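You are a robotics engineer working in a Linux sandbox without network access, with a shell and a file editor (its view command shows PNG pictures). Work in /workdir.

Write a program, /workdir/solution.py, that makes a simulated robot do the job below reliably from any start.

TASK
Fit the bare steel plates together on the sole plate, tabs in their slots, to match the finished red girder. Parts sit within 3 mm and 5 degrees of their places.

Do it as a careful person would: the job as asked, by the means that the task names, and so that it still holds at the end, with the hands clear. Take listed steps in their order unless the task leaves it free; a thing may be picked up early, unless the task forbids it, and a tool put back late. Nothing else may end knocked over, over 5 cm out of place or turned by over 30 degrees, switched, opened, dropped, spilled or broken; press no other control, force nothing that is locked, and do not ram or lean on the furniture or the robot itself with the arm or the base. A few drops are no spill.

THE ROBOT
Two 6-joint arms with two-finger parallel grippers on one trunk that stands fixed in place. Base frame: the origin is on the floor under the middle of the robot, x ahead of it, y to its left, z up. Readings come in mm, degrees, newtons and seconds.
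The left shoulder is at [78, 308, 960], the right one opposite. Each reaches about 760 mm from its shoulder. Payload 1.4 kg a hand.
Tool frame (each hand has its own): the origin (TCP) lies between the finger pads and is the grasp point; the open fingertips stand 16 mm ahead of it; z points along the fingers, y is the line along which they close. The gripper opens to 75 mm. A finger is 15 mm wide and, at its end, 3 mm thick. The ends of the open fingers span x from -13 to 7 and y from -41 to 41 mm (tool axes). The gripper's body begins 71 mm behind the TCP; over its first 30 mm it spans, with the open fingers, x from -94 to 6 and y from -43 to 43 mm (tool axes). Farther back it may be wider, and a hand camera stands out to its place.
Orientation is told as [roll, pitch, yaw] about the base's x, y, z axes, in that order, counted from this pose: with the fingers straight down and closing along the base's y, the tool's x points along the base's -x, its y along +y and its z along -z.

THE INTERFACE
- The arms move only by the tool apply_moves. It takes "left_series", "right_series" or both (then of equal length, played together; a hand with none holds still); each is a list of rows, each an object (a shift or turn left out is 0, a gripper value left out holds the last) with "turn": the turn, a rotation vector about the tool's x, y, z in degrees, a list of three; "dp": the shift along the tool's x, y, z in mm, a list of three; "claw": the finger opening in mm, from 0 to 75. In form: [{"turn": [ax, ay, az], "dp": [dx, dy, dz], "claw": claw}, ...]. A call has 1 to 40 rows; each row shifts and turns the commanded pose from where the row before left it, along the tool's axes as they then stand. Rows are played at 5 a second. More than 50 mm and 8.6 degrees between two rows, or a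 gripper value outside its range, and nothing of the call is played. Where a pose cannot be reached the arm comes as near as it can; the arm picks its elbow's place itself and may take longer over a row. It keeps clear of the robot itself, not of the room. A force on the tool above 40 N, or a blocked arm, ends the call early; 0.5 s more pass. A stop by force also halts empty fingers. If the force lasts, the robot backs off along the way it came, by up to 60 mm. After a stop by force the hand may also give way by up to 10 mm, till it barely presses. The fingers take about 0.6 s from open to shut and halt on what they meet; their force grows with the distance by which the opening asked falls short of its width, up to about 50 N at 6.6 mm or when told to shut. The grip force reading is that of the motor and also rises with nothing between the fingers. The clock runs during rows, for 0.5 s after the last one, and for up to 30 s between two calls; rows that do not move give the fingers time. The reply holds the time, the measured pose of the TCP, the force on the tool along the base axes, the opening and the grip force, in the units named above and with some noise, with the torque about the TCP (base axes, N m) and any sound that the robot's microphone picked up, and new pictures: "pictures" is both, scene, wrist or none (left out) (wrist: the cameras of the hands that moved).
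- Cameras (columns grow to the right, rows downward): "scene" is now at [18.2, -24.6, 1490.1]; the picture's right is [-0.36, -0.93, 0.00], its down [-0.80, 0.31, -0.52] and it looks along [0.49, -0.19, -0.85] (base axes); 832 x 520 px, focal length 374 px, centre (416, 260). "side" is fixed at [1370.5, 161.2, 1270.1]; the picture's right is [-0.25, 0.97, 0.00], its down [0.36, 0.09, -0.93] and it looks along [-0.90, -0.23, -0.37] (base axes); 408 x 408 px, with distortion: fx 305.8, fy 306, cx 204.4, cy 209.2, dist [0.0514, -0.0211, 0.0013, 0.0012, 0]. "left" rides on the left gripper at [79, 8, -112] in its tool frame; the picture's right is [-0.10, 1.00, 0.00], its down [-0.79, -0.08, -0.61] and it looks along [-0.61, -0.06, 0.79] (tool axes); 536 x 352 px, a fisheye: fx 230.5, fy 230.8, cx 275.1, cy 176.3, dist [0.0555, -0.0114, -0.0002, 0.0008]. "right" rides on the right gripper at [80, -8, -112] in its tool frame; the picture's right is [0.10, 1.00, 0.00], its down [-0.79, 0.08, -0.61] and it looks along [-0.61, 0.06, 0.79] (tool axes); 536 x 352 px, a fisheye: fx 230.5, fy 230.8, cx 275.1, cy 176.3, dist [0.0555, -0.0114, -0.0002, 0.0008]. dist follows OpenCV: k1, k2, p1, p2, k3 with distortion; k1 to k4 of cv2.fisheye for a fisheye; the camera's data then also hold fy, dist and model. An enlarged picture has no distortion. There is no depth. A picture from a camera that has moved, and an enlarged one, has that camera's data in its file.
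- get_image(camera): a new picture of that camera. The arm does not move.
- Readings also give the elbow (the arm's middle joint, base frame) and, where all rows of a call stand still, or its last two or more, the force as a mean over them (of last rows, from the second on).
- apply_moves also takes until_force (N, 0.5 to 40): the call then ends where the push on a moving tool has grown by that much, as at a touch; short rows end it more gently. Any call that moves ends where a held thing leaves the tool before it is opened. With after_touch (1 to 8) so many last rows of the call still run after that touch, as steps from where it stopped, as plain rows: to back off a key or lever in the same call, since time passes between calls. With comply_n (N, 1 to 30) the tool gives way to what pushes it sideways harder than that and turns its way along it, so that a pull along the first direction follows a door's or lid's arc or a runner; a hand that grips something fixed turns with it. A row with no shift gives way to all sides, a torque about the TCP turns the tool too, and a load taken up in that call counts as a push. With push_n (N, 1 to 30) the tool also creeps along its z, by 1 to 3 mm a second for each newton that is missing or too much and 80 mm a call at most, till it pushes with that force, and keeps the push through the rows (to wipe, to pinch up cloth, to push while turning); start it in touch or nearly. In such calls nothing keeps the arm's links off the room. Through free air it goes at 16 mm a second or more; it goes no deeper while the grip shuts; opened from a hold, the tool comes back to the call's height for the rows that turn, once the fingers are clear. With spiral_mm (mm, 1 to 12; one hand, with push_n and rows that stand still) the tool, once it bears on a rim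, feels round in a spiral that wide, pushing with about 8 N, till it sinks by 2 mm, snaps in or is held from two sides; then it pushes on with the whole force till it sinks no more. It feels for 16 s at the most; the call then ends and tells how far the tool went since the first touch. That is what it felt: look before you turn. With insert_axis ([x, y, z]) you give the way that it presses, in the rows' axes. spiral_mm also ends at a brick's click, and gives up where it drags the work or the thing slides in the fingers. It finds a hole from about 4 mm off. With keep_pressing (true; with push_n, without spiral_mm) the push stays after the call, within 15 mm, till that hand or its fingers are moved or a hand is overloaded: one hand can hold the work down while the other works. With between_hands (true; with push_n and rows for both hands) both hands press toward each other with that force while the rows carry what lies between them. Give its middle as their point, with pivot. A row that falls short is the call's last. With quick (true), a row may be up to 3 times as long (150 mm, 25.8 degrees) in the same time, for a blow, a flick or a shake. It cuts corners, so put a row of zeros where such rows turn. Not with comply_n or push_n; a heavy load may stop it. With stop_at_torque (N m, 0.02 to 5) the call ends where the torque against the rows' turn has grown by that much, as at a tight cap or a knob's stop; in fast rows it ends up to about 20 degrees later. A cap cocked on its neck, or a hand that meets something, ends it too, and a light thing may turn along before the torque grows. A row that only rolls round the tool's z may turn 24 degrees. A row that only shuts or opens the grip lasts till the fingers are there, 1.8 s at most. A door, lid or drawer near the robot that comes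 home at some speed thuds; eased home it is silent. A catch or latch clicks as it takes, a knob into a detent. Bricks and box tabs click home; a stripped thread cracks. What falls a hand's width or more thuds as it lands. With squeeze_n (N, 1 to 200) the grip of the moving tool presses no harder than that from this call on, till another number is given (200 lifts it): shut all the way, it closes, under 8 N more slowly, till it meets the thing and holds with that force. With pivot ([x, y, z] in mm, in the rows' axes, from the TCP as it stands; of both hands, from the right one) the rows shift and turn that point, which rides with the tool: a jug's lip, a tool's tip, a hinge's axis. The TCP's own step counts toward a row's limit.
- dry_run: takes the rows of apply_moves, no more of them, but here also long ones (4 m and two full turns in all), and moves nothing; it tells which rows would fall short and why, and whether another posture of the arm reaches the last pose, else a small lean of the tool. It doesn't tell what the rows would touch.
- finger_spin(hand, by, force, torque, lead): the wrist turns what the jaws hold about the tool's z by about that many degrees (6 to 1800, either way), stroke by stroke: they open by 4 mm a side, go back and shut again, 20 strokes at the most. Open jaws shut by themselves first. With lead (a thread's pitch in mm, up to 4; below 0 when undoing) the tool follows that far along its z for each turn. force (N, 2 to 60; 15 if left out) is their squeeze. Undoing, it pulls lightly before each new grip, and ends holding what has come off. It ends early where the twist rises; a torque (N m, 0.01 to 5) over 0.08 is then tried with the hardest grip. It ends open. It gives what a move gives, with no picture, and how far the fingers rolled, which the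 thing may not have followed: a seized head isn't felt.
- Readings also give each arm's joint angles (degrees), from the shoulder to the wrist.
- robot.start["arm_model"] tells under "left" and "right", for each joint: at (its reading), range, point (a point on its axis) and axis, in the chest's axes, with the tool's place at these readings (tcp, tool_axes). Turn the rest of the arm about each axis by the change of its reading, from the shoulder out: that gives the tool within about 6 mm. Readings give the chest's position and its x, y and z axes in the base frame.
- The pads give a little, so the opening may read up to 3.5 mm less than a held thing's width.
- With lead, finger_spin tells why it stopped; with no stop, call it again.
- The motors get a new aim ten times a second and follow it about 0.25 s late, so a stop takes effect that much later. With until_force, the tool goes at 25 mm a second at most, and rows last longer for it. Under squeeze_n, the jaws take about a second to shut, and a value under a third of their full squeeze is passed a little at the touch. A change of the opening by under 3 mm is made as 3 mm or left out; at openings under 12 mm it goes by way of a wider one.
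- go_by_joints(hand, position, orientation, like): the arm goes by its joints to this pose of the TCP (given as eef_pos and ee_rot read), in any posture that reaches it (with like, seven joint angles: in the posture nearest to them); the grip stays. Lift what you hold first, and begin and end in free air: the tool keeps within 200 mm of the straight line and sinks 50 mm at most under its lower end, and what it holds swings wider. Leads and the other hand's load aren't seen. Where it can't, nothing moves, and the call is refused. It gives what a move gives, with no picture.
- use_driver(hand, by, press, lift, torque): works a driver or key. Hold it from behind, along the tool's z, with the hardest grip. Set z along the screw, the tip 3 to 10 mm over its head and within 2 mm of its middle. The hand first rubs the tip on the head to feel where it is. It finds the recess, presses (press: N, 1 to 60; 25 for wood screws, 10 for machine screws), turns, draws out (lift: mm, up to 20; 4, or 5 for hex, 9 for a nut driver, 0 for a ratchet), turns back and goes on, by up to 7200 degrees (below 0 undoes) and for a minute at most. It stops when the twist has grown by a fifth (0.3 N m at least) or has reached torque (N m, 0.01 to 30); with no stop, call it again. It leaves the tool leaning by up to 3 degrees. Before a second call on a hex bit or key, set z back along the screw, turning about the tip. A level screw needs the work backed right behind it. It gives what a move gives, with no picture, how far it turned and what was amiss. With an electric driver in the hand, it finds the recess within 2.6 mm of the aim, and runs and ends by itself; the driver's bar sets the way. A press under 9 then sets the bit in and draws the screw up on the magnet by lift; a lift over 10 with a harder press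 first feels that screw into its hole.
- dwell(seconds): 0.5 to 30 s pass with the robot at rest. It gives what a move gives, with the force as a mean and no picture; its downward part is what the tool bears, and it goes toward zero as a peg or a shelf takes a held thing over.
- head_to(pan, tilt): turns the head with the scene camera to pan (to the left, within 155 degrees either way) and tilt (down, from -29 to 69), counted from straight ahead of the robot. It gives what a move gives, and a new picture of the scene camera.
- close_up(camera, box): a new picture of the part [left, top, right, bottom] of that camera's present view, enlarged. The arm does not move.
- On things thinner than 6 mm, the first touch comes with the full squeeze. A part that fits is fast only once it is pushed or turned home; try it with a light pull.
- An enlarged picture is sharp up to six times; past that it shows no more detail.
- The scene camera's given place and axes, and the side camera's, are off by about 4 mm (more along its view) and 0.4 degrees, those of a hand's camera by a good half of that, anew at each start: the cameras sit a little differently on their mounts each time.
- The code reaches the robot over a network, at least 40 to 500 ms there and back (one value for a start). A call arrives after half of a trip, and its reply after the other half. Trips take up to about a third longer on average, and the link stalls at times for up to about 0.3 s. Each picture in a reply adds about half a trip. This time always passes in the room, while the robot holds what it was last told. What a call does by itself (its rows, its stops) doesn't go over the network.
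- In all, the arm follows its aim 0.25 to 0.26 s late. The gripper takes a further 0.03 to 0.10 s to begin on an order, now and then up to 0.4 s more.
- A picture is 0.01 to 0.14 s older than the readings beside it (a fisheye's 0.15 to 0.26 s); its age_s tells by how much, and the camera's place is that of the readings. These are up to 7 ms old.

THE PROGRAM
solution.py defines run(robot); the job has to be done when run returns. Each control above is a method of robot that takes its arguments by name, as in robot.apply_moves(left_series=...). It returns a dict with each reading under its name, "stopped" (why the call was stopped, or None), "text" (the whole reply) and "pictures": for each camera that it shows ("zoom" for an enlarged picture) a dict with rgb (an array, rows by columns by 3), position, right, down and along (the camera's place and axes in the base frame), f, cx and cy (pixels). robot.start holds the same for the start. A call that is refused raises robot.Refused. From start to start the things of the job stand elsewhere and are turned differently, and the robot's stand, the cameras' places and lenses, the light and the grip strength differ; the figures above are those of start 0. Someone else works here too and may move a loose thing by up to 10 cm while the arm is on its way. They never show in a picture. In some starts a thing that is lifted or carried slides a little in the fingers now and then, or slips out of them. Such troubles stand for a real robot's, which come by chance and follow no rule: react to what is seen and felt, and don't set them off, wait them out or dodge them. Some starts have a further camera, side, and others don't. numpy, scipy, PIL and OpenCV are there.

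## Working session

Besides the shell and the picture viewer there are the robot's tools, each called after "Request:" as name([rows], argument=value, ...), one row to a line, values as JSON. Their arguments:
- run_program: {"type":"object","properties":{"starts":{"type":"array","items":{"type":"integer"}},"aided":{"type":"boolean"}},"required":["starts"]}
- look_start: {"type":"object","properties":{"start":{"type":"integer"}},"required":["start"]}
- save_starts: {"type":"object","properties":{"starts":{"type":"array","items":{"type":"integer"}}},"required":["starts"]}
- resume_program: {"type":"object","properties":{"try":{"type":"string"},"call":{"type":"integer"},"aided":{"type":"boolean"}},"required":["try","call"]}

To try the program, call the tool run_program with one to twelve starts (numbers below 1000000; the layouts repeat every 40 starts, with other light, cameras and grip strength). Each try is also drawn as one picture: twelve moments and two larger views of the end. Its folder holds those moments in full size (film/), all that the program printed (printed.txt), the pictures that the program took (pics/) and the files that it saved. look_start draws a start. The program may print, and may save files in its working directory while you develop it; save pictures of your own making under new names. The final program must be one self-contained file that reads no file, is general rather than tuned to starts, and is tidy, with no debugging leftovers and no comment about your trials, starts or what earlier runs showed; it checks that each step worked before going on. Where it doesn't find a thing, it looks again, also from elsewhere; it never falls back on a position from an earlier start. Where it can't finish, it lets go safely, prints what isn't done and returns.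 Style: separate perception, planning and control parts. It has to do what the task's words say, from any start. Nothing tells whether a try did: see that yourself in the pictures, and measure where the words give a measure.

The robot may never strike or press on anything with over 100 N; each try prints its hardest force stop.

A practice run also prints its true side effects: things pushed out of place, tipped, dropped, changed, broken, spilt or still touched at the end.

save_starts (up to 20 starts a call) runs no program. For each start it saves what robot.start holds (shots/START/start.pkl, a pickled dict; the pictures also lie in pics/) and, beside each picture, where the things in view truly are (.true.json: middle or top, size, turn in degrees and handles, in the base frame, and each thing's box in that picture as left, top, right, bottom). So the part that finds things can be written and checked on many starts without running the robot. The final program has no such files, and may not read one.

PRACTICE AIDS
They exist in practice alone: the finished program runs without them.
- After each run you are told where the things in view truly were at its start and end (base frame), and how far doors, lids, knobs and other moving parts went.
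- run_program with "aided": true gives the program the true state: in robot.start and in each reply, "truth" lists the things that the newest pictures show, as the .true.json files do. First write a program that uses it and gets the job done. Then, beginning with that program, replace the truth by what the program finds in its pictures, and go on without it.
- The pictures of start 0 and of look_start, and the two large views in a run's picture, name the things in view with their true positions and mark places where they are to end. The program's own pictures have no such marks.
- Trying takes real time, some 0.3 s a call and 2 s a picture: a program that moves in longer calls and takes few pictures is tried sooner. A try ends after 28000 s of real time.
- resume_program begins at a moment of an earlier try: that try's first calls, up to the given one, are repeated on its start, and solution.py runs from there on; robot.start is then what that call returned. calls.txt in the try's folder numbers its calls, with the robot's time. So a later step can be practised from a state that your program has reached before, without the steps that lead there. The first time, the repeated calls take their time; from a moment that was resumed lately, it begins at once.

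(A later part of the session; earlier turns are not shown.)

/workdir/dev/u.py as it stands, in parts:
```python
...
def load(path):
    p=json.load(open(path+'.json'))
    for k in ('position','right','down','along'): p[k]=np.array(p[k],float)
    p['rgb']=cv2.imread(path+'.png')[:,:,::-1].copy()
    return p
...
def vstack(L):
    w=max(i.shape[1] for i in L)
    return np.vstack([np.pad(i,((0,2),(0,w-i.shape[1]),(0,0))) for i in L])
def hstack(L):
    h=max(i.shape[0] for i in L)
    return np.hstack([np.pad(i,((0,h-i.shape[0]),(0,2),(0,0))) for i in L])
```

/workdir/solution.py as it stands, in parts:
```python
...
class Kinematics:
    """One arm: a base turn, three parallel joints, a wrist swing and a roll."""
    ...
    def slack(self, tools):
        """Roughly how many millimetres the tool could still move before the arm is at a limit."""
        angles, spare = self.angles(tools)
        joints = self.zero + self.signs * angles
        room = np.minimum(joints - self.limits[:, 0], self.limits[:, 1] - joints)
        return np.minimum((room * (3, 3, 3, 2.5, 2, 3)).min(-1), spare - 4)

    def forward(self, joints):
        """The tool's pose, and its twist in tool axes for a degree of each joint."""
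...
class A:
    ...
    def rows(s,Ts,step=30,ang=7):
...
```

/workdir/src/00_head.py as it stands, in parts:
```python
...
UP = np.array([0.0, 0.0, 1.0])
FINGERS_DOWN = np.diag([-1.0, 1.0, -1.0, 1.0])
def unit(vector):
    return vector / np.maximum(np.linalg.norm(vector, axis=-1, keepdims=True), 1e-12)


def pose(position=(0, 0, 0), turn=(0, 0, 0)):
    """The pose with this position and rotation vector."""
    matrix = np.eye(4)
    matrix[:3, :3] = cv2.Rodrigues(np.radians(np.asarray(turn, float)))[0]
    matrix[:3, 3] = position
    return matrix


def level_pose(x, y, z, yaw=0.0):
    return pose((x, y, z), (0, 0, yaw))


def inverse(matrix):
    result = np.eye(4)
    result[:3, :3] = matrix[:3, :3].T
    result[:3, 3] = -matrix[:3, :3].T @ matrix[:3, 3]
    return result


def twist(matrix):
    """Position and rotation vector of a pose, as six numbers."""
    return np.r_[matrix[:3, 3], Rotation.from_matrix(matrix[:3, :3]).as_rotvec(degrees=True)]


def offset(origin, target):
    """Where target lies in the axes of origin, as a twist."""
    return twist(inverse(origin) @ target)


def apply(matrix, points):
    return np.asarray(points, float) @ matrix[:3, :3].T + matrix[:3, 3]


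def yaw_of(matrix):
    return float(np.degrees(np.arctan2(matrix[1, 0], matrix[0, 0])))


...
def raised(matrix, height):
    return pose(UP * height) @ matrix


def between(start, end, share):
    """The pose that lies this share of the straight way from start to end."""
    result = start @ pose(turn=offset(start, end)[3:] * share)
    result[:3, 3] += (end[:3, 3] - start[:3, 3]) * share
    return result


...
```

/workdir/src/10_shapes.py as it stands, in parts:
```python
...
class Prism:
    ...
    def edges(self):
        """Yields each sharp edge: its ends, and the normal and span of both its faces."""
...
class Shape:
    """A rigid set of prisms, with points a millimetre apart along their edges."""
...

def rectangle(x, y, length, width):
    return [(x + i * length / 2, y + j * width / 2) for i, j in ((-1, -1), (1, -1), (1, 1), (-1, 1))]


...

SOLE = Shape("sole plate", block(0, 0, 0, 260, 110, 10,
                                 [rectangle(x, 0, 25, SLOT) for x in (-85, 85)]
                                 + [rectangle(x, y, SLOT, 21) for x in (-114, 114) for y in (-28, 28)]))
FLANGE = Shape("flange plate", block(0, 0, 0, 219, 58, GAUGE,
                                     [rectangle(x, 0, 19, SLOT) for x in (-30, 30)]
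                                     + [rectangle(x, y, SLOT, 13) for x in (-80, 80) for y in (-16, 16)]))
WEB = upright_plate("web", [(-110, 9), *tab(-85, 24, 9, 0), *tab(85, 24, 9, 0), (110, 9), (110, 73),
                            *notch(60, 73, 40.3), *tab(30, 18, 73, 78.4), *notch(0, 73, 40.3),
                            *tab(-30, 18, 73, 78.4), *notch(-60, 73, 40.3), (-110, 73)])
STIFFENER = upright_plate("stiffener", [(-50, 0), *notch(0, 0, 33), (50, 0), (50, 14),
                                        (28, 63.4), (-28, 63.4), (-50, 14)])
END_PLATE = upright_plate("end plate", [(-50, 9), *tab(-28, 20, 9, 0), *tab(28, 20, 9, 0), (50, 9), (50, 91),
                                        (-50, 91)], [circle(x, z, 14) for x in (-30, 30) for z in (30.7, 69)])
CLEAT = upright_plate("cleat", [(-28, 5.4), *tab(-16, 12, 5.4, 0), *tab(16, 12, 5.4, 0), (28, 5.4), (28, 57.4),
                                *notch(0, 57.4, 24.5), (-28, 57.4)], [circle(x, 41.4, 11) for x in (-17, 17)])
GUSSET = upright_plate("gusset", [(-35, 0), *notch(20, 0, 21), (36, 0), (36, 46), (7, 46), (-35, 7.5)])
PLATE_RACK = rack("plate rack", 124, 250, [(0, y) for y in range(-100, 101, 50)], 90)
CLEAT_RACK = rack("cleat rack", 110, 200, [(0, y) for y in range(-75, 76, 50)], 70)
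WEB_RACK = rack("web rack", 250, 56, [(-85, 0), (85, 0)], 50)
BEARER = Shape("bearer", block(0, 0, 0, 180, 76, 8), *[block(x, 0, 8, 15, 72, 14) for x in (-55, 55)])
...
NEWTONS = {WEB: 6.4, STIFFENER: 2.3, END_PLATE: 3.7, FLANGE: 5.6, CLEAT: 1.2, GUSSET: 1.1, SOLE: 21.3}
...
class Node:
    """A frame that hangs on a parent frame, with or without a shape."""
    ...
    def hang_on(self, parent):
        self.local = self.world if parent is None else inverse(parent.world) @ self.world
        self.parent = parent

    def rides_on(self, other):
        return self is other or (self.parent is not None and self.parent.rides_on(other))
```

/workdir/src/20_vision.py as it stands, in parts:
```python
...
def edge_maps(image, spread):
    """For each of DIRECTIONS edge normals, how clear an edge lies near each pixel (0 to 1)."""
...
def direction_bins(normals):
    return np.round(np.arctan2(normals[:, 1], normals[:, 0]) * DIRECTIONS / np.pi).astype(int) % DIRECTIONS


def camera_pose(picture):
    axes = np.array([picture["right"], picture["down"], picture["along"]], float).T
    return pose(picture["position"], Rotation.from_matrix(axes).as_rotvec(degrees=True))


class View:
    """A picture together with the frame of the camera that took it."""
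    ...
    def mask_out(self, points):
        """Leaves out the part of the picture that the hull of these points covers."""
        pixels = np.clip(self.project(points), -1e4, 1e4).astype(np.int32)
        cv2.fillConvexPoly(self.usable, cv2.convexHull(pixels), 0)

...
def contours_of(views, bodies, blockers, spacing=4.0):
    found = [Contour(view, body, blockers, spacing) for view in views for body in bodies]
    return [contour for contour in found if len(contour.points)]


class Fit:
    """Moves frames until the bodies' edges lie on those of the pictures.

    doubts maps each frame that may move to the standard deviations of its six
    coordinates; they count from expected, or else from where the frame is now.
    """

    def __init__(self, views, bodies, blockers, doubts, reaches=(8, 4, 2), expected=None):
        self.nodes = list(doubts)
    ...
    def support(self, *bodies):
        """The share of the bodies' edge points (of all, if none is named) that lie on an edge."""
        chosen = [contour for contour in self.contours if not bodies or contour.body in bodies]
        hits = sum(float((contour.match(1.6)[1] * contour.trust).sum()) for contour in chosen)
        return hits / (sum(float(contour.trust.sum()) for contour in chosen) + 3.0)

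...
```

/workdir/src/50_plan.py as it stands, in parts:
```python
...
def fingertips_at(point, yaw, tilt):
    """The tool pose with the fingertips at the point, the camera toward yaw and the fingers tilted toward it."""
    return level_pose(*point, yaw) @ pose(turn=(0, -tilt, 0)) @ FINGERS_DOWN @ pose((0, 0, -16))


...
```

```bash
cd /workdir/src; python3 - <<'EOF'
s=open('00_head.py').read()
if 'def poses(' not in s:
    s=s.replace('''def level_pose(''','''def poses(twists):
    """The poses for many rows of a position and a rotation vector."""
    matrices = np.tile(np.eye(4), (len(twists), 1, 1))
    matrices[:, :3, :3] = Rotation.from_rotvec(twists[:, 3:], degrees=True).as_matrix()
    matrices[:, :3, 3] = twists[:, :3]
    return matrices


def lattice(spans, steps):
    """All the rows whose entries run from minus their span to plus it, in these steps."""
    counts = np.floor(np.divide(spans, steps) + 1e-6).astype(int)
    return (np.indices(2 * counts + 1).reshape(len(counts), -1).T - counts) * np.asarray(steps, float)


def level_pose(''',1)
    open('00_head.py','w').write(s)
s=open('10_shapes.py').read()
if 'class Wire' not in s:
    s=s.replace('''def rectangle(''','''class Wire:
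    """Bare lines that a camera sees from either side, to be fitted like a shape's edges."""

    prisms = ()

    def __init__(self, lines):
        pieces = [np.linspace(start, end, int(np.linalg.norm(end - start)) + 2)
                  for line in lines for start, end in zip(line, line[1:])]
        self.points = np.vstack([piece[1:-1] for piece in pieces])
        self.tangents = unit(np.vstack([piece[2:] - piece[1:-1] for piece in pieces]))
        self.order = np.arange(len(self.points))
        self.normals = np.tile([UP, -UP], (len(self.points), 1, 1))
        self.spans = 50 * (self.normals + 1)


def rectangle(''',1)
    s=s.replace('''

SOLE = Shape(''','''

def fingertips(opening):
    """The outline of both fingertips in the tool frame, as the hand's camera sees it."""
    rim = np.array([(6, 15, -30), (6, 11.5, -22), (6, 7.5, -12), (6, 5.9, -2), (6, 3, 14), (6, 0, 14),
                    (-4.7, 0, 14), (-14.5, 0.3, 6), (-22, 0.5, -2), (-42, 1.4, -30)]) + (0, opening / 2, 0)
    return Wire([rim, rim * (1, -1, 1)])


SOLE = Shape(''',1)
    open('10_shapes.py','w').write(s)
s=open('20_vision.py').read()
if 'def search(' not in s:
    s=s.replace('''class Fit:''','''def search(view, bodies, blockers, node, moves, spread=2):
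    """Tries the moves (poses) on a frame, and makes the one that lays the bodies' edges best on the picture's."""
    contours = contours_of([view], bodies, blockers, spacing=6)
    if not contours:
        return
    points = np.vstack([apply(inverse(node.world) @ contour.body.world, contour.points) for contour in contours])
    bins = direction_bins(np.vstack([contour.normals for contour in contours]))
    stride = len(points) // 400 + 1
    points, bins = points[::stride].astype(np.float32), bins[::stride]
    into = inverse(view.camera.world) @ node.world @ (np.linalg.inv(moves) if view.camera.rides_on(node) else moves)
    maps = edge_maps(view.image, spread)
    maps[:, view.usable == 0] = maps.mean()
    scores = []
    for batch in np.array_split(into.astype(np.float32), len(into) // 500 + 1):
        pixels = view.pixels(points @ np.swapaxes(batch[:, :3, :3], 1, 2) + batch[:, None, :3, 3])
        cells = np.clip(np.round(pixels), 0, view.size - 1).astype(int)
        scores.append(maps[bins, cells[..., 1], cells[..., 0]].mean(1))
    node.local = node.local @ moves[np.argmax(np.concatenate(scores))]


class Fit:''',1)
    open('20_vision.py','w').write(s)
EOF
cat > 60_arm.py <<'EOF'
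# ---------------------------------------------------------------------------
# Control: one soft arm
# ---------------------------------------------------------------------------

JOINT_STIFFNESS = 1000 * np.radians([80, 80, 80, 10, 10, 10])  # N mm for a degree
JOINT_PLAY = np.array([0.22, 0.28, 0.18, 0.15, 0.18, 0.12])  # degrees that friction holds a joint back
ROW_SECONDS = 0.2
ROWS_PER_CALL = 40
NO_FORCE = np.zeros(3)


class Trouble(Exception):
    """A step did not work out."""


class PoseError:
    """A Kalman filter for how the tool's true pose differs from the one that is read.

    Its state is an offset for each joint, a twist in base axes and one in tool axes.
    """

    SPREAD = np.array([1.5, 1.5, 1.5, 2.5, 2.5, 2.5, 6, 6, 6, 0.4, 0.4, 0.4, 1.5, 1.5, 1.5, 0.4, 0.4, 0.4])
    NOISE = np.diag([0.1, 0.1, 0.1, 0.03, 0.03, 0.03]) ** 2

    def __init__(self, kinematics):
        self.kinematics = kinematics
        self.state, self.covariance = np.zeros(len(self.SPREAD)), np.diag(self.SPREAD ** 2)
        self.joints = np.zeros(6)

    def design(self, joints):
        tool, jacobian = self.kinematics.forward(joints)
        return np.hstack([jacobian, np.kron(np.eye(2), tool[:3, :3].T), np.eye(6)])

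    def at(self, tool):
        return pose(*(self.design(self.kinematics.joints(tool)) @ self.state).reshape(2, 3))

    def learn(self, read, true):
        joints = self.kinematics.joints(read)
        travel = min(np.linalg.norm(joints - self.joints) / 60, 1)
        self.covariance += np.diag((self.SPREAD * (0.1 + 0.2 * travel)) ** 2)
        design = self.design(joints)
        gain = self.covariance @ design.T @ np.linalg.inv(design @ self.covariance @ design.T + self.NOISE)
        self.state += gain @ (offset(read, true) - design @ self.state)
        self.covariance -= gain @ design @ self.covariance
        self.joints = joints


class Arm:
    """Drives the tool to true poses, allowing for the joints' give, friction and offsets."""

    def __init__(self, robot, side):
        self.robot, self.side, self.reply = robot, side, robot.start
        self.kinematics = Kinematics(robot.start, side)
        self.error = PoseError(self.kinematics)
        self.command = self.read()
        self.aim = self.kinematics.joints(self.command)
        self.heading, self.trim, self.give = np.zeros((3, 6))
        self.given_mount = inverse(self.read()) @ camera_pose(robot.start["pictures"][side])
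        self.hand = Node(local=self.read())
        self.camera = Node(local=self.given_mount, parent=self.hand)
        self.load = None

    def read(self):
        turn = Rotation.from_euler("xyz", self.reply[self.side + "_ee_rot"], degrees=True)
        return pose(self.reply[self.side + "_eef_pos"], turn.as_rotvec(degrees=True)) @ FINGERS_DOWN

    @property
    def opening(self):
        return self.reply[self.side + "_width"]

    def joints_for(self, tool):
        """The joint readings at which the tool truly stands at this pose."""
        rough = tool @ inverse(self.error.at(tool))
        return self.kinematics.joints(tool @ inverse(self.error.at(rough)))

    def deflection(self, joints, force, point):
        """How far the joints give when they bear the load and exert a force at a point of the tool frame."""
        tool, jacobian = self.kinematics.forward(joints)
        efforts = [(force, point)]
        if self.load:
            efforts.append((UP * NEWTONS[self.load.shape], apply(self.load.local, self.load.shape.middle)))
        torque = np.zeros(6)
        for effort, place in efforts:
            effort = effort @ tool[:3, :3]
            torque += np.degrees(effort @ jacobian[:3]) + np.cross(place, effort) @ jacobian[3:]
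        return torque / JOINT_STIFFNESS

    def take_reply(self, reply):
        self.reply = reply
        self.hand.local = self.read() @ self.error.at(self.read())

    def play(self, rows):
        for first in range(0, len(rows), ROWS_PER_CALL):
            self.take_reply(self.robot.apply_moves(**{self.side + "_series": rows[first:first + ROWS_PER_CALL]}))
            if self.reply["stopped"] or any("out of reach" in key for key in self.reply):
                self.command, self.aim = self.read(), self.kinematics.joints(self.read())
                self.heading, self.trim, self.give = np.zeros((3, 6))
                raise Trouble(self.reply["stopped"] or f"the {self.side} arm fell short of a pose")

    def row_to(self, aim, give):
        """The row that takes the joints to aim while they give by so much."""
        self.heading = np.clip(self.heading + (aim - self.aim) / 0.04, -1, 1)
        self.aim, self.give = aim, give
        command = self.kinematics.forward(aim + give + self.trim + JOINT_PLAY * self.heading)[0]
        step, self.command = offset(self.command, command), command
        return {"dp": step[:3].tolist(), "turn": step[3:].tolist()}

    def rows_along(self, aims, force=NO_FORCE, point=NO_FORCE):
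        """Rows through these joint readings, over the first few of which the force builds up."""
        before = self.give - self.deflection(self.aim, force, point)
        ramp = int(np.abs(before / (1, 1, 1, 2, 2, 2)).max() / 0.7) + 1
        aims = list(aims) + [aims[-1]] * (ramp - len(aims))
        return [self.row_to(aim, self.deflection(aim, force, point) + before * max(0, 1 - (i + 1) / ramp))
                for i, aim in enumerate(aims)]

    def rows_toward(self, goal, speed, force=NO_FORCE, point=NO_FORCE):
        """Rows along the straight line to a true pose, at speed in millimetres a second."""
        start, end = self.kinematics.forward(self.aim)[0], self.kinematics.forward(self.joints_for(goal))[0]
        way = np.linalg.norm(offset(start, end) * (1, 1, 1, 3, 3, 3))
        shares = np.linspace(0, 1, int(way / (speed * ROW_SECONDS)) + 2)[1:]
        return self.rows_along([self.kinematics.joints(between(start, end, share)) for share in shares], force, point)

    def move(self, *goals, speed=60, force=NO_FORCE, point=NO_FORCE):
        self.play([row for goal in goals for row in self.rows_toward(goal, speed, force, point)] + rest(1))

    def accept_position(self):
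        """Takes the joints' readings as the aim that the present command achieves."""
        joints = self.kinematics.joints(self.read())
        self.trim = np.clip(self.trim + self.aim - joints, -2, 2)
        self.aim = joints

    def relax(self):
        """Stops pushing and bearing, so that the hand stays put when the fingers open."""
        self.load = None
        before = self.aim + self.give + self.trim
        self.aim = self.kinematics.joints(self.read())
        self.heading, self.trim, self.give = np.zeros(6), np.zeros(6), before - self.aim
        self.play(self.rows_along([self.aim]) + rest(1))

    def grip(self, opening):
        self.play([{"claw": float(opening)}] + rest(2))

    def view(self, box=None):
        """A new picture of the hand's camera, or of the part of it in the box."""
        reply = self.robot.close_up(camera=self.side, box=box) if box else self.robot.get_image(camera=self.side)
        return View(reply["pictures"]["zoom" if box else self.side], self.camera)


def rest(count):
    return [{"dp": [0.0, 0.0, 0.0]}] * count


EOF
cat > 35_hand_eye.py <<'EOF'
# ---------------------------------------------------------------------------
# Perception: the hand cameras
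# ---------------------------------------------------------------------------

FINGER_BOX = [185, 70, 365, 250]


def calibrate_mount(view, opening):
    """Shifts a hand camera on its mount until the fingertips are where it sees them."""
    fingers = [Node(fingertips(opening), parent=view.camera.parent)]
    given = view.camera.local
    search(view, fingers, [], view.camera, poses(lattice((6, 7, 7, 0, 0, 0), 1)), spread=3)
    fit = Fit([view], fingers, [], {view.camera: (3, 3, 3, 0.05, 0.05, 0.2)}, (8, 5, 3, 2), {view.camera: given})
    return fit.support()


def mask_fingers(view, opening):
    tool, half = view.camera.parent.world, opening / 2
    for side in (1, -1):
        for corners in ([(7, -1, 16), (7, 4.5, 16), (-26, -1, 0), (7, 9.5, -12)],
                        [(-26, -1, 0), (7, 9.5, -12), (-94, -2, -50), (7, 30, -46), (7, 30, -70), (7, -2, -70)]):
            view.mask_out(apply(tool, (np.array(corners) + (0, half, 0)) * (1, side, 1)))
    view.mask_out(apply(tool, [(6, y, z) for y in (-50, 50) for z in (-62, -140)]))


def locate_hand(view, landmarks, bodies, swing):
    """Moves the hand's frame to where its camera sees the landmarks from, searching so many degrees around."""
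    hand, mount = view.camera.parent, view.camera.local
    if swing:
        turns = poses(lattice((0, 0, 0, swing, swing, swing), (1, 1, 1, 0.7, 0.7, 1.4)))
        search(view, [body for body in bodies if not body.rides_on(hand)], bodies, hand, mount @ turns @ inverse(mount))
    return Fit([view], landmarks, bodies, {hand: (8, 8, 8, 3, 3, 3)}, (6, 4, 3, 2))


EOF
cd ../dev; cat > base2.py <<'EOF'
import pickle,time,traceback
np.set_printoptions(precision=1,suppress=True,linewidth=200)
def desc(T): return np.r_[T[:3,3],Rotation.from_matrix((T@FINGERS_DOWN)[:3,:3]).as_euler('xyz',degrees=True)]
def truth_nodes(T):
    S={'sole plate':SOLE,'slotted web':WEB,'stiffener':STIFFENER,'girder end plate':END_PLATE,'flange plate':FLANGE,'purlin cleat':CLEAT,'slotted gusset':GUSSET}
    N=[]
    for t in T:
        if t['name'] in S:
            x,y,_=t['centre']
            if t['name']=='slotted gusset': x=round(x/50)*50
            N.append(Node(S[t['name']],level_pose(x,y,t['foot_top_z'][0],t['yaw'])))
    w=[n for n in N if n.shape is WEB][0].local[:2,3]
    N+=[Node(WEB_RACK,level_pose(*w,740,-90)),Node(CLEAT_RACK,level_pose(*(w+(-150,0)),740)),Node(PLATE_RACK,level_pose(*(w+(-100,590)),740)),Node(BEARER,level_pose(*(w+(-215,310)),740,-90))]
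    return N
LOG=[];OUT=open('out.txt','w')
def P(*a): print(*a,file=OUT,flush=True)
def r2(a): return np.round(a,2).tolist()
_take=Arm.take_reply
def take(s,reply):
    _take(s,reply);h=s.side
    LOG.append(dict(tag='move',hand=h,cmd=s.command.copy(),aim=s.aim.copy(),give=s.give.copy(),trim=s.trim.copy(),heading=s.heading.copy(),reply=dict(reply)))
    A=s.kinematics.forward(s.aim)[0]
    P(len(LOG)-1,h[0],desc(s.hand.local),'err',desc(s.read())-desc(A),'F',reply[h+'_contact_force'],'w',s.opening,reply['stopped'] or '',*[reply[k] for k in reply if 'reach' in k or 'sound' in k])
Arm.take_reply=take
_vi=View.__init__
def vi(s,p,c):
    _vi(s,p,c);LOG.append(dict(tag='pic',pic=p,cam=c.local.copy(),hand=None if c.parent is None else c.parent.local.copy()));s.n=len(LOG)-1
View.__init__=vi
def look(a,N,marks=None,swing=0):
    v=a.view();mask_fingers(v,a.opening);h0=a.hand.local
    F=locate_hand(v,marks or [n for n in N if n is not a.load],N,swing);a.error.learn(a.read(),a.hand.local)
    P(v.n,'  look',desc(a.hand.local),'jump',desc(a.hand.local)-desc(h0),round(F.support(),2));return v
def sync(a,T):
    d=desc(T);q=a.kinematics.joints(T);a.command=T;a.aim=q;a.heading,a.trim,a.give=np.zeros((3,6))
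    a.take_reply(a.robot.go_by_joints(hand=a.side,position=d[:3].tolist(),orientation=d[3:].tolist(),like=np.insert(q,2,0).tolist()))
def jgo(a,*Ts):
    R=[]
    for T in Ts:
        q=a.joints_for(T);n=int(np.abs((q-a.aim)/(3,3,3,4,4,5)).max())+2
        R+=a.rows_along(np.linspace(a.aim,q,n+1)[1:])
    a.play(R+rest(2))
def servo(a,N,goal,marks=None,tol=.8,tries=4):
    for i in range(tries):
        look(a,N,marks);e=goal[:3,3]-a.hand.local[:3,3];P('     servo',e,offset(a.hand.local,goal)[3:])
        a.accept_position()
        if np.linalg.norm(e*(1,1,.4))<tol: return
        a.move(goal)
def run(robot):
    LOG.append(dict(tag='start',reply=dict(robot.start)))
    N=truth_nodes(robot.start['truth'])
    try: main(robot,Arm(robot,'left'),Arm(robot,'right'),N)
    finally: pickle.dump(LOG,open('log.pkl','wb'))
EOF
cat > e6.py <<'EOF'
def main(robot,L,R,N):
    sole=[n for n in N if n.shape is SOLE][0];web=[n for n in N if n.shape is WEB][0];wr=[n for n in N if n.shape is WEB_RACK][0];a=R
    sync(a,a.read())
    S=sole.local
    if apply(S,(100,0,0))[1]>S[1,3]: sole.local=S=S@HALF_TURN
    tilt=[t for t in range(0,50,5) if a.kinematics.slack(raised(S@fingertips_at((123.75,-28,6),90,t),20))>15][0];P('tilt',tilt)
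    rel=fingertips_at((123.75,-28,6),90,tilt)@pose((5,0,0));G=S@rel
    jgo(a,pose((-40,0,90))@G);P('cal',calibrate_mount(a.view(FINGER_BOX),a.opening),a.camera.local[:3,3]-a.given_mount[:3,3]);a.grip(17)
    look(a,N,None,7);a.move(raised(G,12));servo(a,N,raised(G,12),[sole])
    tip=np.array([-3,0,16.])
    a.move(raised(G,2),speed=15);a.move(G,force=-2*UP,point=tip);look(a,N,[sole]);a.grip(0);look(a,N,[sole])
    rel=inverse(S)@a.hand.local;r=apply(rel,tip)*(1,1,0)
    for k in range(6):
        v=np.array([-5.,0,0]);rows=[];S=sole.local
        for i in range(5):
            u=v@S[:3,:3];c2=78.**2;V=(c2*u+r*(r@u))/(c2+r@r);w=np.cross(r,u)[2]/(c2+r@r)
            f=8.5*V/np.sqrt(V@V+c2*w*w);S=S@pose(V,(0,0,np.degrees(w)))
            rows+=a.rows_toward(S@rel,60,S[:3,:3]@f-2*UP,tip)
        a.play(rows+rest(2))
        v=look(a,N,[n for n in N if n is not sole]);sole.local=level_pose(*(a.hand.local@inverse(rel))[:2,3],740,yaw_of(a.hand.local@inverse(rel)))
        F=Fit([v],[sole],N,{sole:(10,10,.01,.01,.01,5)});P('   sole',twist(sole.local),'plan',twist(S),F.support(),f)
    a.relax();a.grip(17);a.move(raised(a.hand.local,25),speed=30)
    # web by its notches
    tilt=[t for t in range(20,60,5) if a.kinematics.slack(raised(web.local@fingertips_at((-30,0,60),90,t),35))>15][0];P('tilt',tilt)
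    G=web.local@fingertips_at((-30,0,60),90,tilt)@pose((3,0,0))
    a.grip(55);jgo(a,raised(a.hand.local,110),pose((-40,0,70))@G);look(a,N,None,4);a.move(raised(G,25));servo(a,N,raised(G,25),[web,wr])
    a.move(raised(G,13),speed=20);look(a,N,[web,wr]);a.move(G,speed=20);a.move(G,force=-1.5*UP,point=tip);look(a,N,[web,wr]);a.grip(0);look(a,N,[web,wr]);a.view(FINGER_BOX)
    web.hang_on(a.hand);a.load=web;G=a.hand.local
    a.move(G);a.move(raised(G,15),speed=20);a.move(raised(G,35),speed=20);look(a,N)
    jgo(a,pose((-40,0,80))@G,pose((-120,150,80))@G);look(a,N,None,3);robot.get_image(camera='scene')
EOF
cat ../src/[0-8]*.py base2.py e6.py > ../solution.py; python3 -m pyflakes ../solution.py 2>&1 | head
```

```text
python3.13: No module named pyflakes
```

Request:
run_program(starts=[2,30], aided=true)

```text
start 2: the program ran to its end; ended at 80 s after 61 calls; force stops 0; side effects: none; picture: runs/009_start2/film.png
truly, at the start (base frame, mm): sole plate middle [664.0, -91.0, 745.0], turned 95.0 degrees; slotted web middle [650.0, -390.0, 787.0], turned -90.0 degrees; stiffener middle [550.0, 250.0, 780.0], turned 0.0 degrees; stiffener middle [550.0, 200.0, 780.0], turned 0.0 degrees; stiffener middle [550.0, 100.0, 780.0], turned 0.0 degrees; girder end plate middle [550.0, 300.0, 793.0], turned 0.0 degrees; girder end plate middle [550.0, 150.0, 793.0], turned 0.0 degrees; flange plate middle [435.0, -80.0, 765.0], turned -90.0 degrees; purlin cleat middle [500.0, -365.0, 777.0], turned 0.0 degrees; purlin cleat middle [500.0, -415.0, 777.0], turned 0.0 degrees; slotted gusset middle [500.0, -315.0, 771.0], turned 0.0 degrees; slotted gusset middle [500.0, -465.0, 771.0], turned 0.0 degrees
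truly, at the end (base frame, mm): sole plate middle [575.0, -125.0, 745.0], turned 53.0 degrees; slotted web middle [653.0, -390.0, 787.0], turned -90.0 degrees; stiffener middle [550.0, 250.0, 780.0], turned 0.0 degrees; stiffener middle [550.0, 200.0, 780.0], turned 0.0 degrees; stiffener middle [550.0, 100.0, 780.0], turned 0.0 degrees; girder end plate middle [550.0, 300.0, 793.0], turned 0.0 degrees; girder end plate middle [550.0, 150.0, 793.0], turned 0.0 degrees; flange plate middle [435.0, -80.0, 765.0], turned -90.0 degrees; purlin cleat middle [500.0, -365.0, 777.0], turned 0.0 degrees; purlin cleat middle [500.0, -415.0, 777.0], turned 0.0 degrees; slotted gusset middle [500.0, -315.0, 771.0], turned 0.0 degrees; slotted gusset middle [500.0, -465.0, 771.0], turned 0.0 degrees; finished girder middle [850.0, -100.0, 806.0], turned -102.0 degrees

start 30: the program ran to its end; ended at 72 s after 60 calls; force stops 0; side effects: gd web0 is still touched; picture: runs/009_start30/film.png
truly, at the start (base frame, mm): sole plate middle [628.0, -42.0, 745.0], turned 108.0 degrees; slotted web middle [650.0, -340.0, 787.0], turned -90.0 degrees; stiffener middle [550.0, 300.0, 780.0], turned 0.0 degrees; stiffener middle [550.0, 250.0, 780.0], turned 0.0 degrees; stiffener middle [550.0, 150.0, 780.0], turned 0.0 degrees; girder end plate middle [550.0, 350.0, 793.0], turned 0.0 degrees; girder end plate middle [550.0, 200.0, 793.0], turned 0.0 degrees; flange plate middle [439.0, -34.0, 765.0], turned -90.0 degrees; purlin cleat middle [500.0, -315.0, 777.0], turned 0.0 degrees; purlin cleat middle [500.0, -365.0, 777.0], turned 0.0 degrees; slotted gusset middle [500.0, -265.0, 771.0], turned 0.0 degrees; slotted gusset middle [500.0, -415.0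, 771.0], turned 0.0 degrees
truly, at the end (base frame, mm): sole plate middle [557.0, -69.0, 745.0], turned 65.0 degrees; slotted web middle [531.0, -190.0, 865.0], turned -90.0 degrees; stiffener middle [550.0, 300.0, 780.0], turned 0.0 degrees; stiffener middle [550.0, 250.0, 780.0], turned 0.0 degrees; stiffener middle [550.0, 150.0, 780.0], turned 0.0 degrees; girder end plate middle [550.0, 350.0, 793.0], turned 0.0 degrees; girder end plate middle [550.0, 200.0, 793.0], turned 0.0 degrees; flange plate middle [439.0, -34.0, 765.0], turned -90.0 degrees; purlin cleat middle [500.0, -315.0, 777.0], turned 0.0 degrees; purlin cleat middle [500.0, -365.0, 777.0], turned 0.0 degrees; slotted gusset middle [500.0, -265.0, 771.0], turned 0.0 degrees; slotted gusset middle [500.0, -415.0, 771.0], turned 0.0 degrees; finished girder middle [850.0, -50.0, 806.0], turned -102.0 degrees
```

```bash
cd /workdir; cut -c1-170 runs/009_start2/out.txt; echo; tail -24 runs/009_start30/out.txt | cut -c1-170
```

```text
1 r [ 335.5 -207.6  955.7    0.2    0.2   -0.1] err [ 0.1 -0.1  0.   0.  -0.   0. ] F [0.0, -0.4, -0.1] w 74.9 
tilt 30
2 r [ 594.6 -218.4  846.4    0.2  -30.2    4.7] err [-0.  -0.6 -1.   0.2 -0.2 -0.3] F [-2.7, 0.2, -0.8] w 74.9 
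cal 0.7933720396375225 [ 1.4 -1.2 -1.2]
4 r [ 594.6 -219.1  846.    -0.1  -30.     4.9] err [-0.  -1.3 -1.4 -0.1 -0.  -0.1] F [-1.5, -0.2, 0.5] w 17.3 
5   look [ 593.7 -218.3  846.3    1.4  -30.1    2.9] jump [-0.9  0.8  0.3  1.5 -0.1 -2. ] 0.76
6 r [ 634.8 -219.7  769.8   -0.1  -29.8    4.9] err [ 0.2 -1.9  0.4 -0.1  0.2 -0.2] F [-5.4, -0.7, 1.0] w 17.3 
7   look [ 632.2 -220.5  771.5   -0.6  -29.7    4.6] jump [-2.7 -0.8  1.7 -0.5  0.1 -0.3] 0.78
     servo [ 2.4  2.7 -2.1] [-0.8 -0.3 -0.4]
8 r [ 636.4 -215.6  771.4    0.3  -30.5    4.9] err [ 1.7  2.2  2.   0.3 -0.6 -0.1] F [-2.7, -0.2, -0.2] w 17.3 
9   look [ 636.3 -216.9  771.1    0.3  -30.6    4.8] jump [-0.1 -1.3 -0.2 -0.  -0.  -0.1] 0.78
     servo [-1.7 -0.9 -1.8] [ 0.2  0.6 -0.2]
10 r [ 633.  -218.7  767.8   -0.2  -29.8    5.2] err [-1.6 -0.9 -1.5 -0.2  0.2  0.2] F [0.6, -0.2, -0.1] w 17.3 
11   look [ 632.9 -218.5  767.9   -0.3  -29.7    5.1] jump [-0.1  0.1  0.1 -0.1  0.1 -0.1] 0.77
     servo [1.7 0.8 1.4] [-0.2 -0.3  0.1]
12 r [ 634.1 -218.   768.2    0.1  -29.9    4.8] err [-0.6 -0.1 -1.1  0.1  0.1 -0.2] F [-1.3, -0.2, -0.8] w 17.3 
13   look [ 634.  -217.5  767.8    0.2  -29.9    4.9] jump [-0.   0.4 -0.4  0.1  0.1  0.1] 0.76
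     servo [ 0.6 -0.3  1.5] [ 0.2 -0.1 -0.1]
14 r [ 634.2 -217.7  769.6    0.1  -30.     4.9] err [-0.4  0.1  0.3  0.1  0.  -0.1] F [1.5, -0.7, -1.6] w 17.3 
15 r [ 635.5 -218.   761.9   -0.3  -30.6    5.1] err [ 0.9 -0.2  2.6 -0.3 -0.6  0.1] F [-0.2, -0.4, -0.3] w 17.3 
16 r [ 637.2 -217.1  758.    -0.2  -30.5    5.1] err [ 2.6  0.7  0.7 -0.2 -0.5  0.1] F [-0.1, 0.0, 1.8] w 17.3 
17   look [ 635.7 -218.2  759.8   -0.4  -30.3    4.9] jump [-1.5 -1.1  1.8 -0.2  0.1 -0.2] 0.76
18 r [ 636.  -218.2  759.5   -0.2  -30.5    4.7] err [ 2.9  0.7  0.4 -0.1 -0.7 -0.1] F [1.1, 0.7, 2.6] w 12.2 
19   look [ 634.4 -218.   760.4   -0.5  -30.4    4.4] jump [-1.6  0.2  0.9 -0.2  0.2 -0.3] 0.76
20 r [ 609.1 -218.9  759.2   -1.4  -30.3   -2.2] err [-0.4 -2.6 -1.2 -1.   0.1  1.4] F [4.5, 3.2, 1.8] w 12.2 
21   look [ 615.4 -218.9  757.9   -0.4  -29.9   -1.5] jump [ 6.3 -0.  -1.3  1.   0.4  0.7] 0.45
   sole [654.8 -96.3 740.    0.    0.  -91.1] plan [656.4 -94.6 740.   -0.   -0.  -93. ] 0.6679692744990632 [ 2.8 -4.7  0. ]
22 r [ 585.7 -217.2  757.4   -0.7  -30.    -8.8] err [-1.3  0.6 -2.9 -0.3  0.4  0.7] F [5.0, 2.5, 0.0] w 12.2 
23   look [ 587.1 -213.3  756.8   -0.2  -31.5   -9. ] jump [ 1.4  3.9 -0.6  0.5 -1.5 -0.2] 0.64
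   sole [640.5 -96.4 740.   -0.    0.  -98.9] plan [ 646.3 -101.6  740.     0.     0.   -98.9] 0.7264116275460037 [ 4.1 -4.6 -0. ]
24 r [ 556.3 -210.5  757.    -0.6  -30.2  -16.5] err [-0.4  0.6 -3.4 -0.1  0.2  0.4] F [6.3, 3.6, 0.4] w 12.2 
25   look [ 555.8 -211.6  757.1   -0.1  -30.5  -16.5] jump [-0.5 -1.1  0.1  0.4 -0.3  0. ] 0.65
   sole [ 625.2 -102.2  740.     0.    -0.  -106.8] plan [ 630.4 -103.4  740.    -0.     0.  -106.3] 0.7071515940887194 [ 5.2 -4.4 -0. ]
26 r [ 524.4 -206.7  756.7   -0.6  -30.   -24. ] err [-1.7  1.1 -3.6 -0.1  0.3  0.3] F [5.4, 3.7, 0.9] w 12.2 
27   look [ 524.3 -206.9  756.9   -0.7  -30.   -24.1] jump [-0.1 -0.2  0.2 -0.2  0.  -0.1] 0.69
   sole [ 606.8 -108.6  740.     0.    -0.  -114.4] plan [ 612.9 -110.5  740.     0.    -0.  -113.7] 0.7379190683123621 [ 6.1 -4.1  0. ]
28 r [ 492.4 -202.6  756.7   -0.8  -29.8  -31.1] err [-1.9  0.9 -3.5 -0.3  0.5  0.1] F [5.7, 3.0, 0.1] w 12.2 
29   look [ 492.2 -202.9  756.9   -0.9  -29.8  -31.1] jump [-0.2 -0.2  0.1 -0.1  0.1 -0. ] 0.7
   sole [ 585.8 -115.1  740.    -0.    -0.  -121.5] plan [ 592.3 -117.5  740.     0.    -0.  -120.6] 0.8034659812322524 [ 6.7 -3.8  0. ]
30 r [ 471.7 -200.   757.     0.4  -31.4  -37.2] err [ 9.6 -1.3 -3.4  0.8 -1.1  0.5] F [11.6, 1.7, 1.0] w 12.5 
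31   look [ 473.  -203.5  756.6    0.3  -31.5  -37.4] jump [ 1.3 -3.5 -0.3 -0.1 -0.1 -0.2] 0.64
   sole [ 574.4 -124.7  740.    -0.     0.  -126.9] plan [ 569.2 -124.2  740.    -0.    -0.  -127.1] 0.7958189589281588 [ 7.1 -3.6 -0. ]
32 r [ 477.3 -202.7  757.9    1.3  -31.9  -37.9] err [ 4.3  0.8  1.1  0.9 -0.5 -0.5] F [-0.1, -2.1, -0.4] w 12.2 
33 r [ 475.9 -204.3  758.     0.5  -32.   -37.6] err [ 2.9 -0.8  1.3  0.1 -0.5 -0.2] F [0.6, -0.4, -0.4] w 17.3 
34 r [ 476.6 -206.3  781.3    0.3  -31.9  -37.6] err [ 0.7 -1.9 -1.6 -0.1  0.1  0. ] F [-0.3, 0.5, -0.4] w 17.3 
tilt 35
35 r [ 477.1 -206.1  781.5    0.3  -32.   -37.5] err [ 1.2 -1.7 -1.4 -0.1  0.   0.1] F [-0.7, 0.2, -0.5] w 55.2 
36 r [ 599.6 -360.9  888.3   -0.   -35.3   -0.1] err [ 1.3 -0.9 -1.1 -0.  -0.3 -0.1] F [-1.8, -0.3, -0.5] w 55.2 
37   look [ 598.3 -355.2  886.9    0.   -34.1    0. ] jump [-1.3  5.7 -1.4  0.1  1.2  0.1] 0.8
38 r [ 639.8 -361.7  845.3   -0.2  -35.    -0. ] err [ 1.5 -1.7  0.9 -0.2  0.  -0. ] F [-1.2, 0.3, 0.0] w 55.2 
39   look [ 639.4 -362.3  844.4   -0.1  -35.1    0.1] jump [-0.4 -0.7 -0.9  0.2 -0.1  0.1] 0.68
     servo [-1.1  2.3 -0. ] [0.  0.1 0.1]
40 r [ 637.4 -360.4  840.4    0.1  -34.9    0. ] err [-1.  -0.3 -4.   0.1  0.1 -0. ] F [5.9, -1.6, -0.3] w 55.2 
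41   look [ 637.1 -361.9  839.6   -0.   -34.8   -0.2] jump [-0.3 -1.5 -0.8 -0.1  0.  -0.2] 0.69
     servo [1.3 1.9 4.8] [-0.1 -0.2 -0.2]
42 r [ 638.5 -358.1  845.5   -0.1  -34.9    0.2] err [ 0.2  1.9  1.1 -0.1  0.1  0.2] F [-0.7, -0.3, -1.2] w 55.2 
43   look [ 638.5 -359.4  846.     0.   -35.     0.2] jump [ 0.  -1.3  0.5  0.1 -0.  -0. ] 0.7
     servo [-0.2 -0.6 -1.6] [ 0.1 -0.   0.1]
44 r [ 636.8 -360.6  841.7    0.1  -34.9   -0.2] err [-1.6 -0.6 -2.7  0.1  0.1 -0.2] F [-2.2, 0.5, -0.6] w 55.2 
45   look [ 637.1 -359.3  841.9    0.1  -34.9   -0.2] jump [ 0.3  1.3  0.2 -0.  -0.   0.1] 0.7
     servo [ 1.3 -0.7  2.5] [ 0.  -0.1 -0.1]
46 r [ 639.4 -360.8  846.1    0.   -35.3   -0.3] err [ 1.  -0.7  1.7  0.  -0.3 -0.3] F [-1.5, 0.3, -0.6] w 55.2 
47 r [ 639.9 -361.9  837.6   -0.   -35.6   -0.2] err [ 1.5 -1.9  5.2 -0.1 -0.6 -0.2] F [-0.4, 0.7, -0.2] w 55.2 
48   look [ 639.8 -360.2  837.7   -0.   -35.6   -0.1] jump [-0.1  1.7  0.1  0.  -0.   0.1] 0.7
49 r [ 640.9 -360.4  824.2   -0.   -35.6   -0.1] err [ 2.5 -0.4  4.8 -0.1 -0.6 -0. ] F [-0.8, 0.7, 0.9] w 55.2 
50 r [ 632.5 -359.2  811.6    0.2  -33.3   -0.2] err [-5.9  0.9 -7.7  0.3  1.7 -0.2] F [0.6, -0.1, 0.5] w 55.2 
51   look [ 632.6 -359.6  811.8    0.2  -33.1   -0.3] jump [ 0.1 -0.4  0.2  0.   0.3 -0.1] 0.66
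52 r [ 632.6 -360.9  811.9    0.1  -33.1   -0.4] err [-5.9 -0.4 -7.6  0.2  1.7 -0.3] F [1.2, 0.0, 0.0] w 0.0 
53   look [ 631.5 -362.1  811.6    0.2  -33.9   -0.4] jump [-1.1 -1.2 -0.3  0.1 -0.9 -0. ] 0.69
55 r [ 639.3 -367.9  832.4   -1.1  -36.4   -0. ] err [ 7.9 -5.9 20.6 -1.5 -2.4  0.5] F [-1.7, 0.2, -1.2] w 0.0 
56 r [ 657.9 -369.5  873.8   -2.1  -41.9    0.5] err [26.7 -7.8 46.7 -2.9 -7.9  1.3] F [-0.5, -0.4, -1.4] w 0.0 
57 r [ 659.3 -370.2  893.8   -2.3  -42.4    0.6] err [28.1 -8.4 46.7 -3.1 -8.4  1.4] F [0.5, 0.0, 0.5] w 0.0 
58   look [ 661.3 -367.6  891.2   -3.2  -42.3    1.6] jump [ 2.   2.6 -2.6 -0.8  0.1  1. ] 0.28
59 r [ 536.  -208.8  928.3    0.4  -41.7   -0.6] err [24.5  2.9 36.3 -0.2 -7.7  0.1] F [0.5, -1.0, -0.6] w 0.0 
60   look [ 536.  -211.   929.1    0.4  -41.3   -1.2] jump [ 0.  -2.2  0.8 -0.   0.3 -0.6] 0.71

     servo [1.4 2.7 0.2] [-0.1  0.  -0.2]
39 r [ 639.1 -307.6  843.7   -0.   -29.9    0.1] err [-0.3  2.4 -1.8 -0.   0.1  0.1] F [1.9, -0.1, 0.2] w 55.3 
40   look [ 638.6 -310.7  843.5   -0.   -29.9   -0.1] jump [-0.5 -3.1 -0.2  0.  -0.  -0.2] 0.68
     servo [0.8 0.7 1.8] [-0.1 -0.1 -0.1]
41 r [ 639.2 -308.3  846.    -0.   -29.9    0.2] err [-0.2  1.7  0.6 -0.   0.1  0.2] F [-1.1, 0.8, -0.7] w 55.3 
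42   look [ 639.5 -307.8  846.5   -0.   -30.     0.1] jump [ 0.3  0.5  0.5  0.  -0.1 -0. ] 0.68
     servo [-0.  -2.2 -1.1] [ 0.1 -0.   0.1]
43 r [ 640.2 -310.9  845.2    0.   -30.3    0.1] err [ 0.7 -0.9 -0.3 -0.  -0.3  0.2] F [1.3, 0.7, 0.4] w 55.3 
44   look [ 640.3 -308.2  845.1   -0.   -30.3    0.4] jump [ 0.1  2.6 -0.1 -0.   0.   0.3] 0.7
     servo [-0.9 -1.8  0.3] [0.2 0.3 0.4]
45 r [ 639.5 -311.3  845.4   -0.   -30.    -0.4] err [ 0.  -1.4 -0.1 -0.   0.  -0.4] F [0.4, 0.1, -0.1] w 55.3 
46 r [ 639.6 -311.3  835.    -0.1  -30.2   -0.4] err [ 0.2 -1.4  1.5 -0.  -0.2 -0.4] F [0.9, 0.6, 0.5] w 55.3 
47   look [ 639.6 -311.7  834.6   -0.   -30.1   -0.3] jump [-0.1 -0.4 -0.4  0.   0.   0. ] 0.69
48 r [ 640.1 -310.1  822.4    0.2  -29.8   -0.3] err [ 0.7 -0.2  1.9  0.2  0.2 -0.3] F [-1.8, -0.2, 0.5] w 55.3 
49 r [ 633.8 -310.   812.3    0.2  -28.3   -0.2] err [-5.5  0.  -8.3  0.2  1.8 -0.2] F [-2.9, 1.0, 0.4] w 55.3 
50   look [ 633.1 -310.5  812.5    0.2  -29.2   -0.4] jump [-0.7 -0.5  0.2  0.  -0.9 -0.2] 0.67
51 r [ 633.2 -310.5  812.7    0.3  -29.2   -0.5] err [-5.5  0.  -8.2  0.3  1.8 -0.3] F [1.0, 0.2, -0.4] w 52.7 
52   look [ 633.3 -309.8  812.5    0.3  -29.    -0.4] jump [ 0.1  0.6 -0.2 -0.   0.2  0.1] 0.67
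54 r [ 635.1 -311.   814.9    0.2  -29.1   -0.5] err [ 1.8 -1.3  2.4 -0.1 -0.1 -0.1] F [0.1, 1.2, -6.3] w 52.7 
55 r [ 634.9 -310.5  825.6    0.5  -29.1   -0.8] err [ 1.6 -0.8 -1.9  0.2 -0.1 -0.4] F [-1.6, -0.1, -7.5] w 52.7 
56 r [ 632.9 -310.6  845.2    0.5  -28.8   -0.9] err [-0.4 -0.9 -2.4  0.2  0.2 -0.5] F [-4.6, 0.7, -6.7] w 52.7 
57   look [ 631.2 -310.2  843.1    0.8  -28.4   -0.8] jump [-1.7  0.4 -2.   0.2  0.4  0.1] 0.68
58 r [ 512.8 -157.4  891.5    0.6  -28.5   -0.6] err [-0.4  2.4 -1.   0.3  0.5 -0.2] F [2.9, 1.4, -5.9] w 52.7 
59   look [ 514.6 -158.   890.5   -0.2  -28.    -0.5] jump [ 1.8 -0.6 -1.1 -0.8  0.5  0.1] 0.69
```

```bash
cd /workdir/dev; cat > e7.py <<'EOF'
def main(robot,L,R,N):
    global JOINT_PLAY
    JOINT_PLAY=JOINT_PLAY*0
    sole=[n for n in N if n.shape is SOLE][0];a=R
    sync(a,a.read());c=sole.local[:3,3]
    G=fingertips_at((min(c[0],560),c[1]-40,830),20,30);jgo(a,G);look(a,N,None,7);q0=a.aim.copy();D=[]
    def go(seq,tag,pic=False):
        a.play([a.row_to(q0+x,np.zeros(6)) for x in seq]+rest(1));t=None
        if pic: look(a,N,[sole]);t=a.kinematics.joints(a.hand.local)-q0
        D.append((tag,seq[-1]+np.zeros(6),a.kinematics.joints(a.read())-q0,t,a.reply['time_s']))
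    for x in list(np.arange(0,.91,.15))+list(np.arange(.75,-.91,-.15))+list(np.arange(-.75,.91,.15)): go([x],'stair',True)
    for g in (1,-1,1,-1):
        go([g*1.,g*2.,g*1.,0.],'big')
        for i in range(2): go([0.]*5,'wait')
        go([-g*.6,-g*.6,g*.5,g*.5,-g*.4,-g*.4,g*.3,g*.3,-g*.2,-g*.2,g*.1,g*.1,0.],'dither',True)
    for g in (1,-1):
        go([g*1.,g*2.,g*1.,0.],'big')
        go([-g*.9,g*.75,-g*.6,g*.45,-g*.3,g*.15,0.],'fast',True)
    pickle.dump(D,open('D.pkl','wb'))
EOF
cat ../src/[0-8]*.py base2.py e7.py > ../solution.py
```

```text
(no output)
```

Request:
run_program(starts=[28,36], aided=true)

```text
start 28: the program ran to its end; ended at 82 s after 91 calls; force stops 0; side effects: none; picture: runs/010_start28/film.png
truly, at the start (base frame, mm): sole plate middle [582.0, -108.0, 745.0], turned -116.0 degrees; slotted web middle [600.0, -390.0, 787.0], turned -90.0 degrees; stiffener middle [500.0, 250.0, 780.0], turned 0.0 degrees; stiffener middle [500.0, 200.0, 780.0], turned 0.0 degrees; stiffener middle [500.0, 100.0, 780.0], turned 0.0 degrees; girder end plate middle [500.0, 300.0, 793.0], turned 0.0 degrees; girder end plate middle [500.0, 150.0, 793.0], turned 0.0 degrees; flange plate middle [386.0, -75.0, 765.0], turned -96.0 degrees; purlin cleat middle [450.0, -365.0, 777.0], turned 0.0 degrees; purlin cleat middle [450.0, -415.0, 777.0], turned 0.0 degrees; slotted gusset middle [450.0, -315.0, 771.0], turned 0.0 degrees; slotted gusset middle [450.0, -465.0, 771.0], turned 0.0 degrees
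truly, at the end (base frame, mm): sole plate middle [582.0, -108.0, 745.0], turned -116.0 degrees; slotted web middle [600.0, -390.0, 787.0], turned -90.0 degrees; stiffener middle [500.0, 250.0, 780.0], turned 0.0 degrees; stiffener middle [500.0, 200.0, 780.0], turned 0.0 degrees; stiffener middle [500.0, 100.0, 780.0], turned 0.0 degrees; girder end plate middle [500.0, 300.0, 793.0], turned 0.0 degrees; girder end plate middle [500.0, 150.0, 793.0], turned 0.0 degrees; flange plate middle [386.0, -75.0, 765.0], turned -96.0 degrees; purlin cleat middle [450.0, -365.0, 777.0], turned 0.0 degrees; purlin cleat middle [450.0, -415.0, 777.0], turned 0.0 degrees; slotted gusset middle [450.0, -315.0, 771.0], turned 0.0 degrees; slotted gusset middle [450.0, -465.0, 771.0], turned 0.0 degrees; finished girder middle [800.0, -100.0, 806.0], turned -102.0 degrees; sample sign middle [839.0, 150.0, 777.0], turned -90.0 degrees

start 36: the program ran to its end; ended at 105 s after 91 calls; force stops 0; side effects: none; picture: runs/010_start36/film.png
truly, at the start (base frame, mm): sole plate middle [434.0, -100.0, 745.0], turned -77.0 degrees; slotted web middle [500.0, -390.0, 787.0], turned -90.0 degrees; stiffener middle [400.0, 250.0, 780.0], turned 0.0 degrees; stiffener middle [400.0, 200.0, 780.0], turned 0.0 degrees; stiffener middle [400.0, 100.0, 780.0], turned 0.0 degrees; girder end plate middle [400.0, 300.0, 793.0], turned 0.0 degrees; girder end plate middle [400.0, 150.0, 793.0], turned 0.0 degrees; flange plate middle [285.0, -80.0, 765.0], turned -90.0 degrees; purlin cleat middle [350.0, -365.0, 777.0], turned 0.0 degrees; purlin cleat middle [350.0, -415.0, 777.0], turned 0.0 degrees; slotted gusset middle [350.0, -315.0, 771.0], turned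 0.0 degrees; slotted gusset middle [350.0, -465.0, 771.0], turned 0.0 degrees
truly, at the end (base frame, mm): sole plate middle [434.0, -100.0, 745.0], turned -77.0 degrees; slotted web middle [500.0, -390.0, 787.0], turned -90.0 degrees; stiffener middle [400.0, 250.0, 780.0], turned 0.0 degrees; stiffener middle [400.0, 200.0, 780.0], turned 0.0 degrees; stiffener middle [400.0, 100.0, 780.0], turned 0.0 degrees; girder end plate middle [400.0, 300.0, 793.0], turned 0.0 degrees; girder end plate middle [400.0, 150.0, 793.0], turned 0.0 degrees; flange plate middle [285.0, -80.0, 765.0], turned -90.0 degrees; purlin cleat middle [350.0, -365.0, 777.0], turned 0.0 degrees; purlin cleat middle [350.0, -415.0, 777.0], turned 0.0 degrees; slotted gusset middle [350.0, -315.0, 771.0], turned 0.0 degrees; slotted gusset middle [350.0, -465.0, 771.0], turned 0.0 degrees; finished girder middle [700.0, -100.0, 806.0], turned -102.0 degrees; sample sign middle [739.0, 150.0, 777.0], turned -90.0 degrees
```

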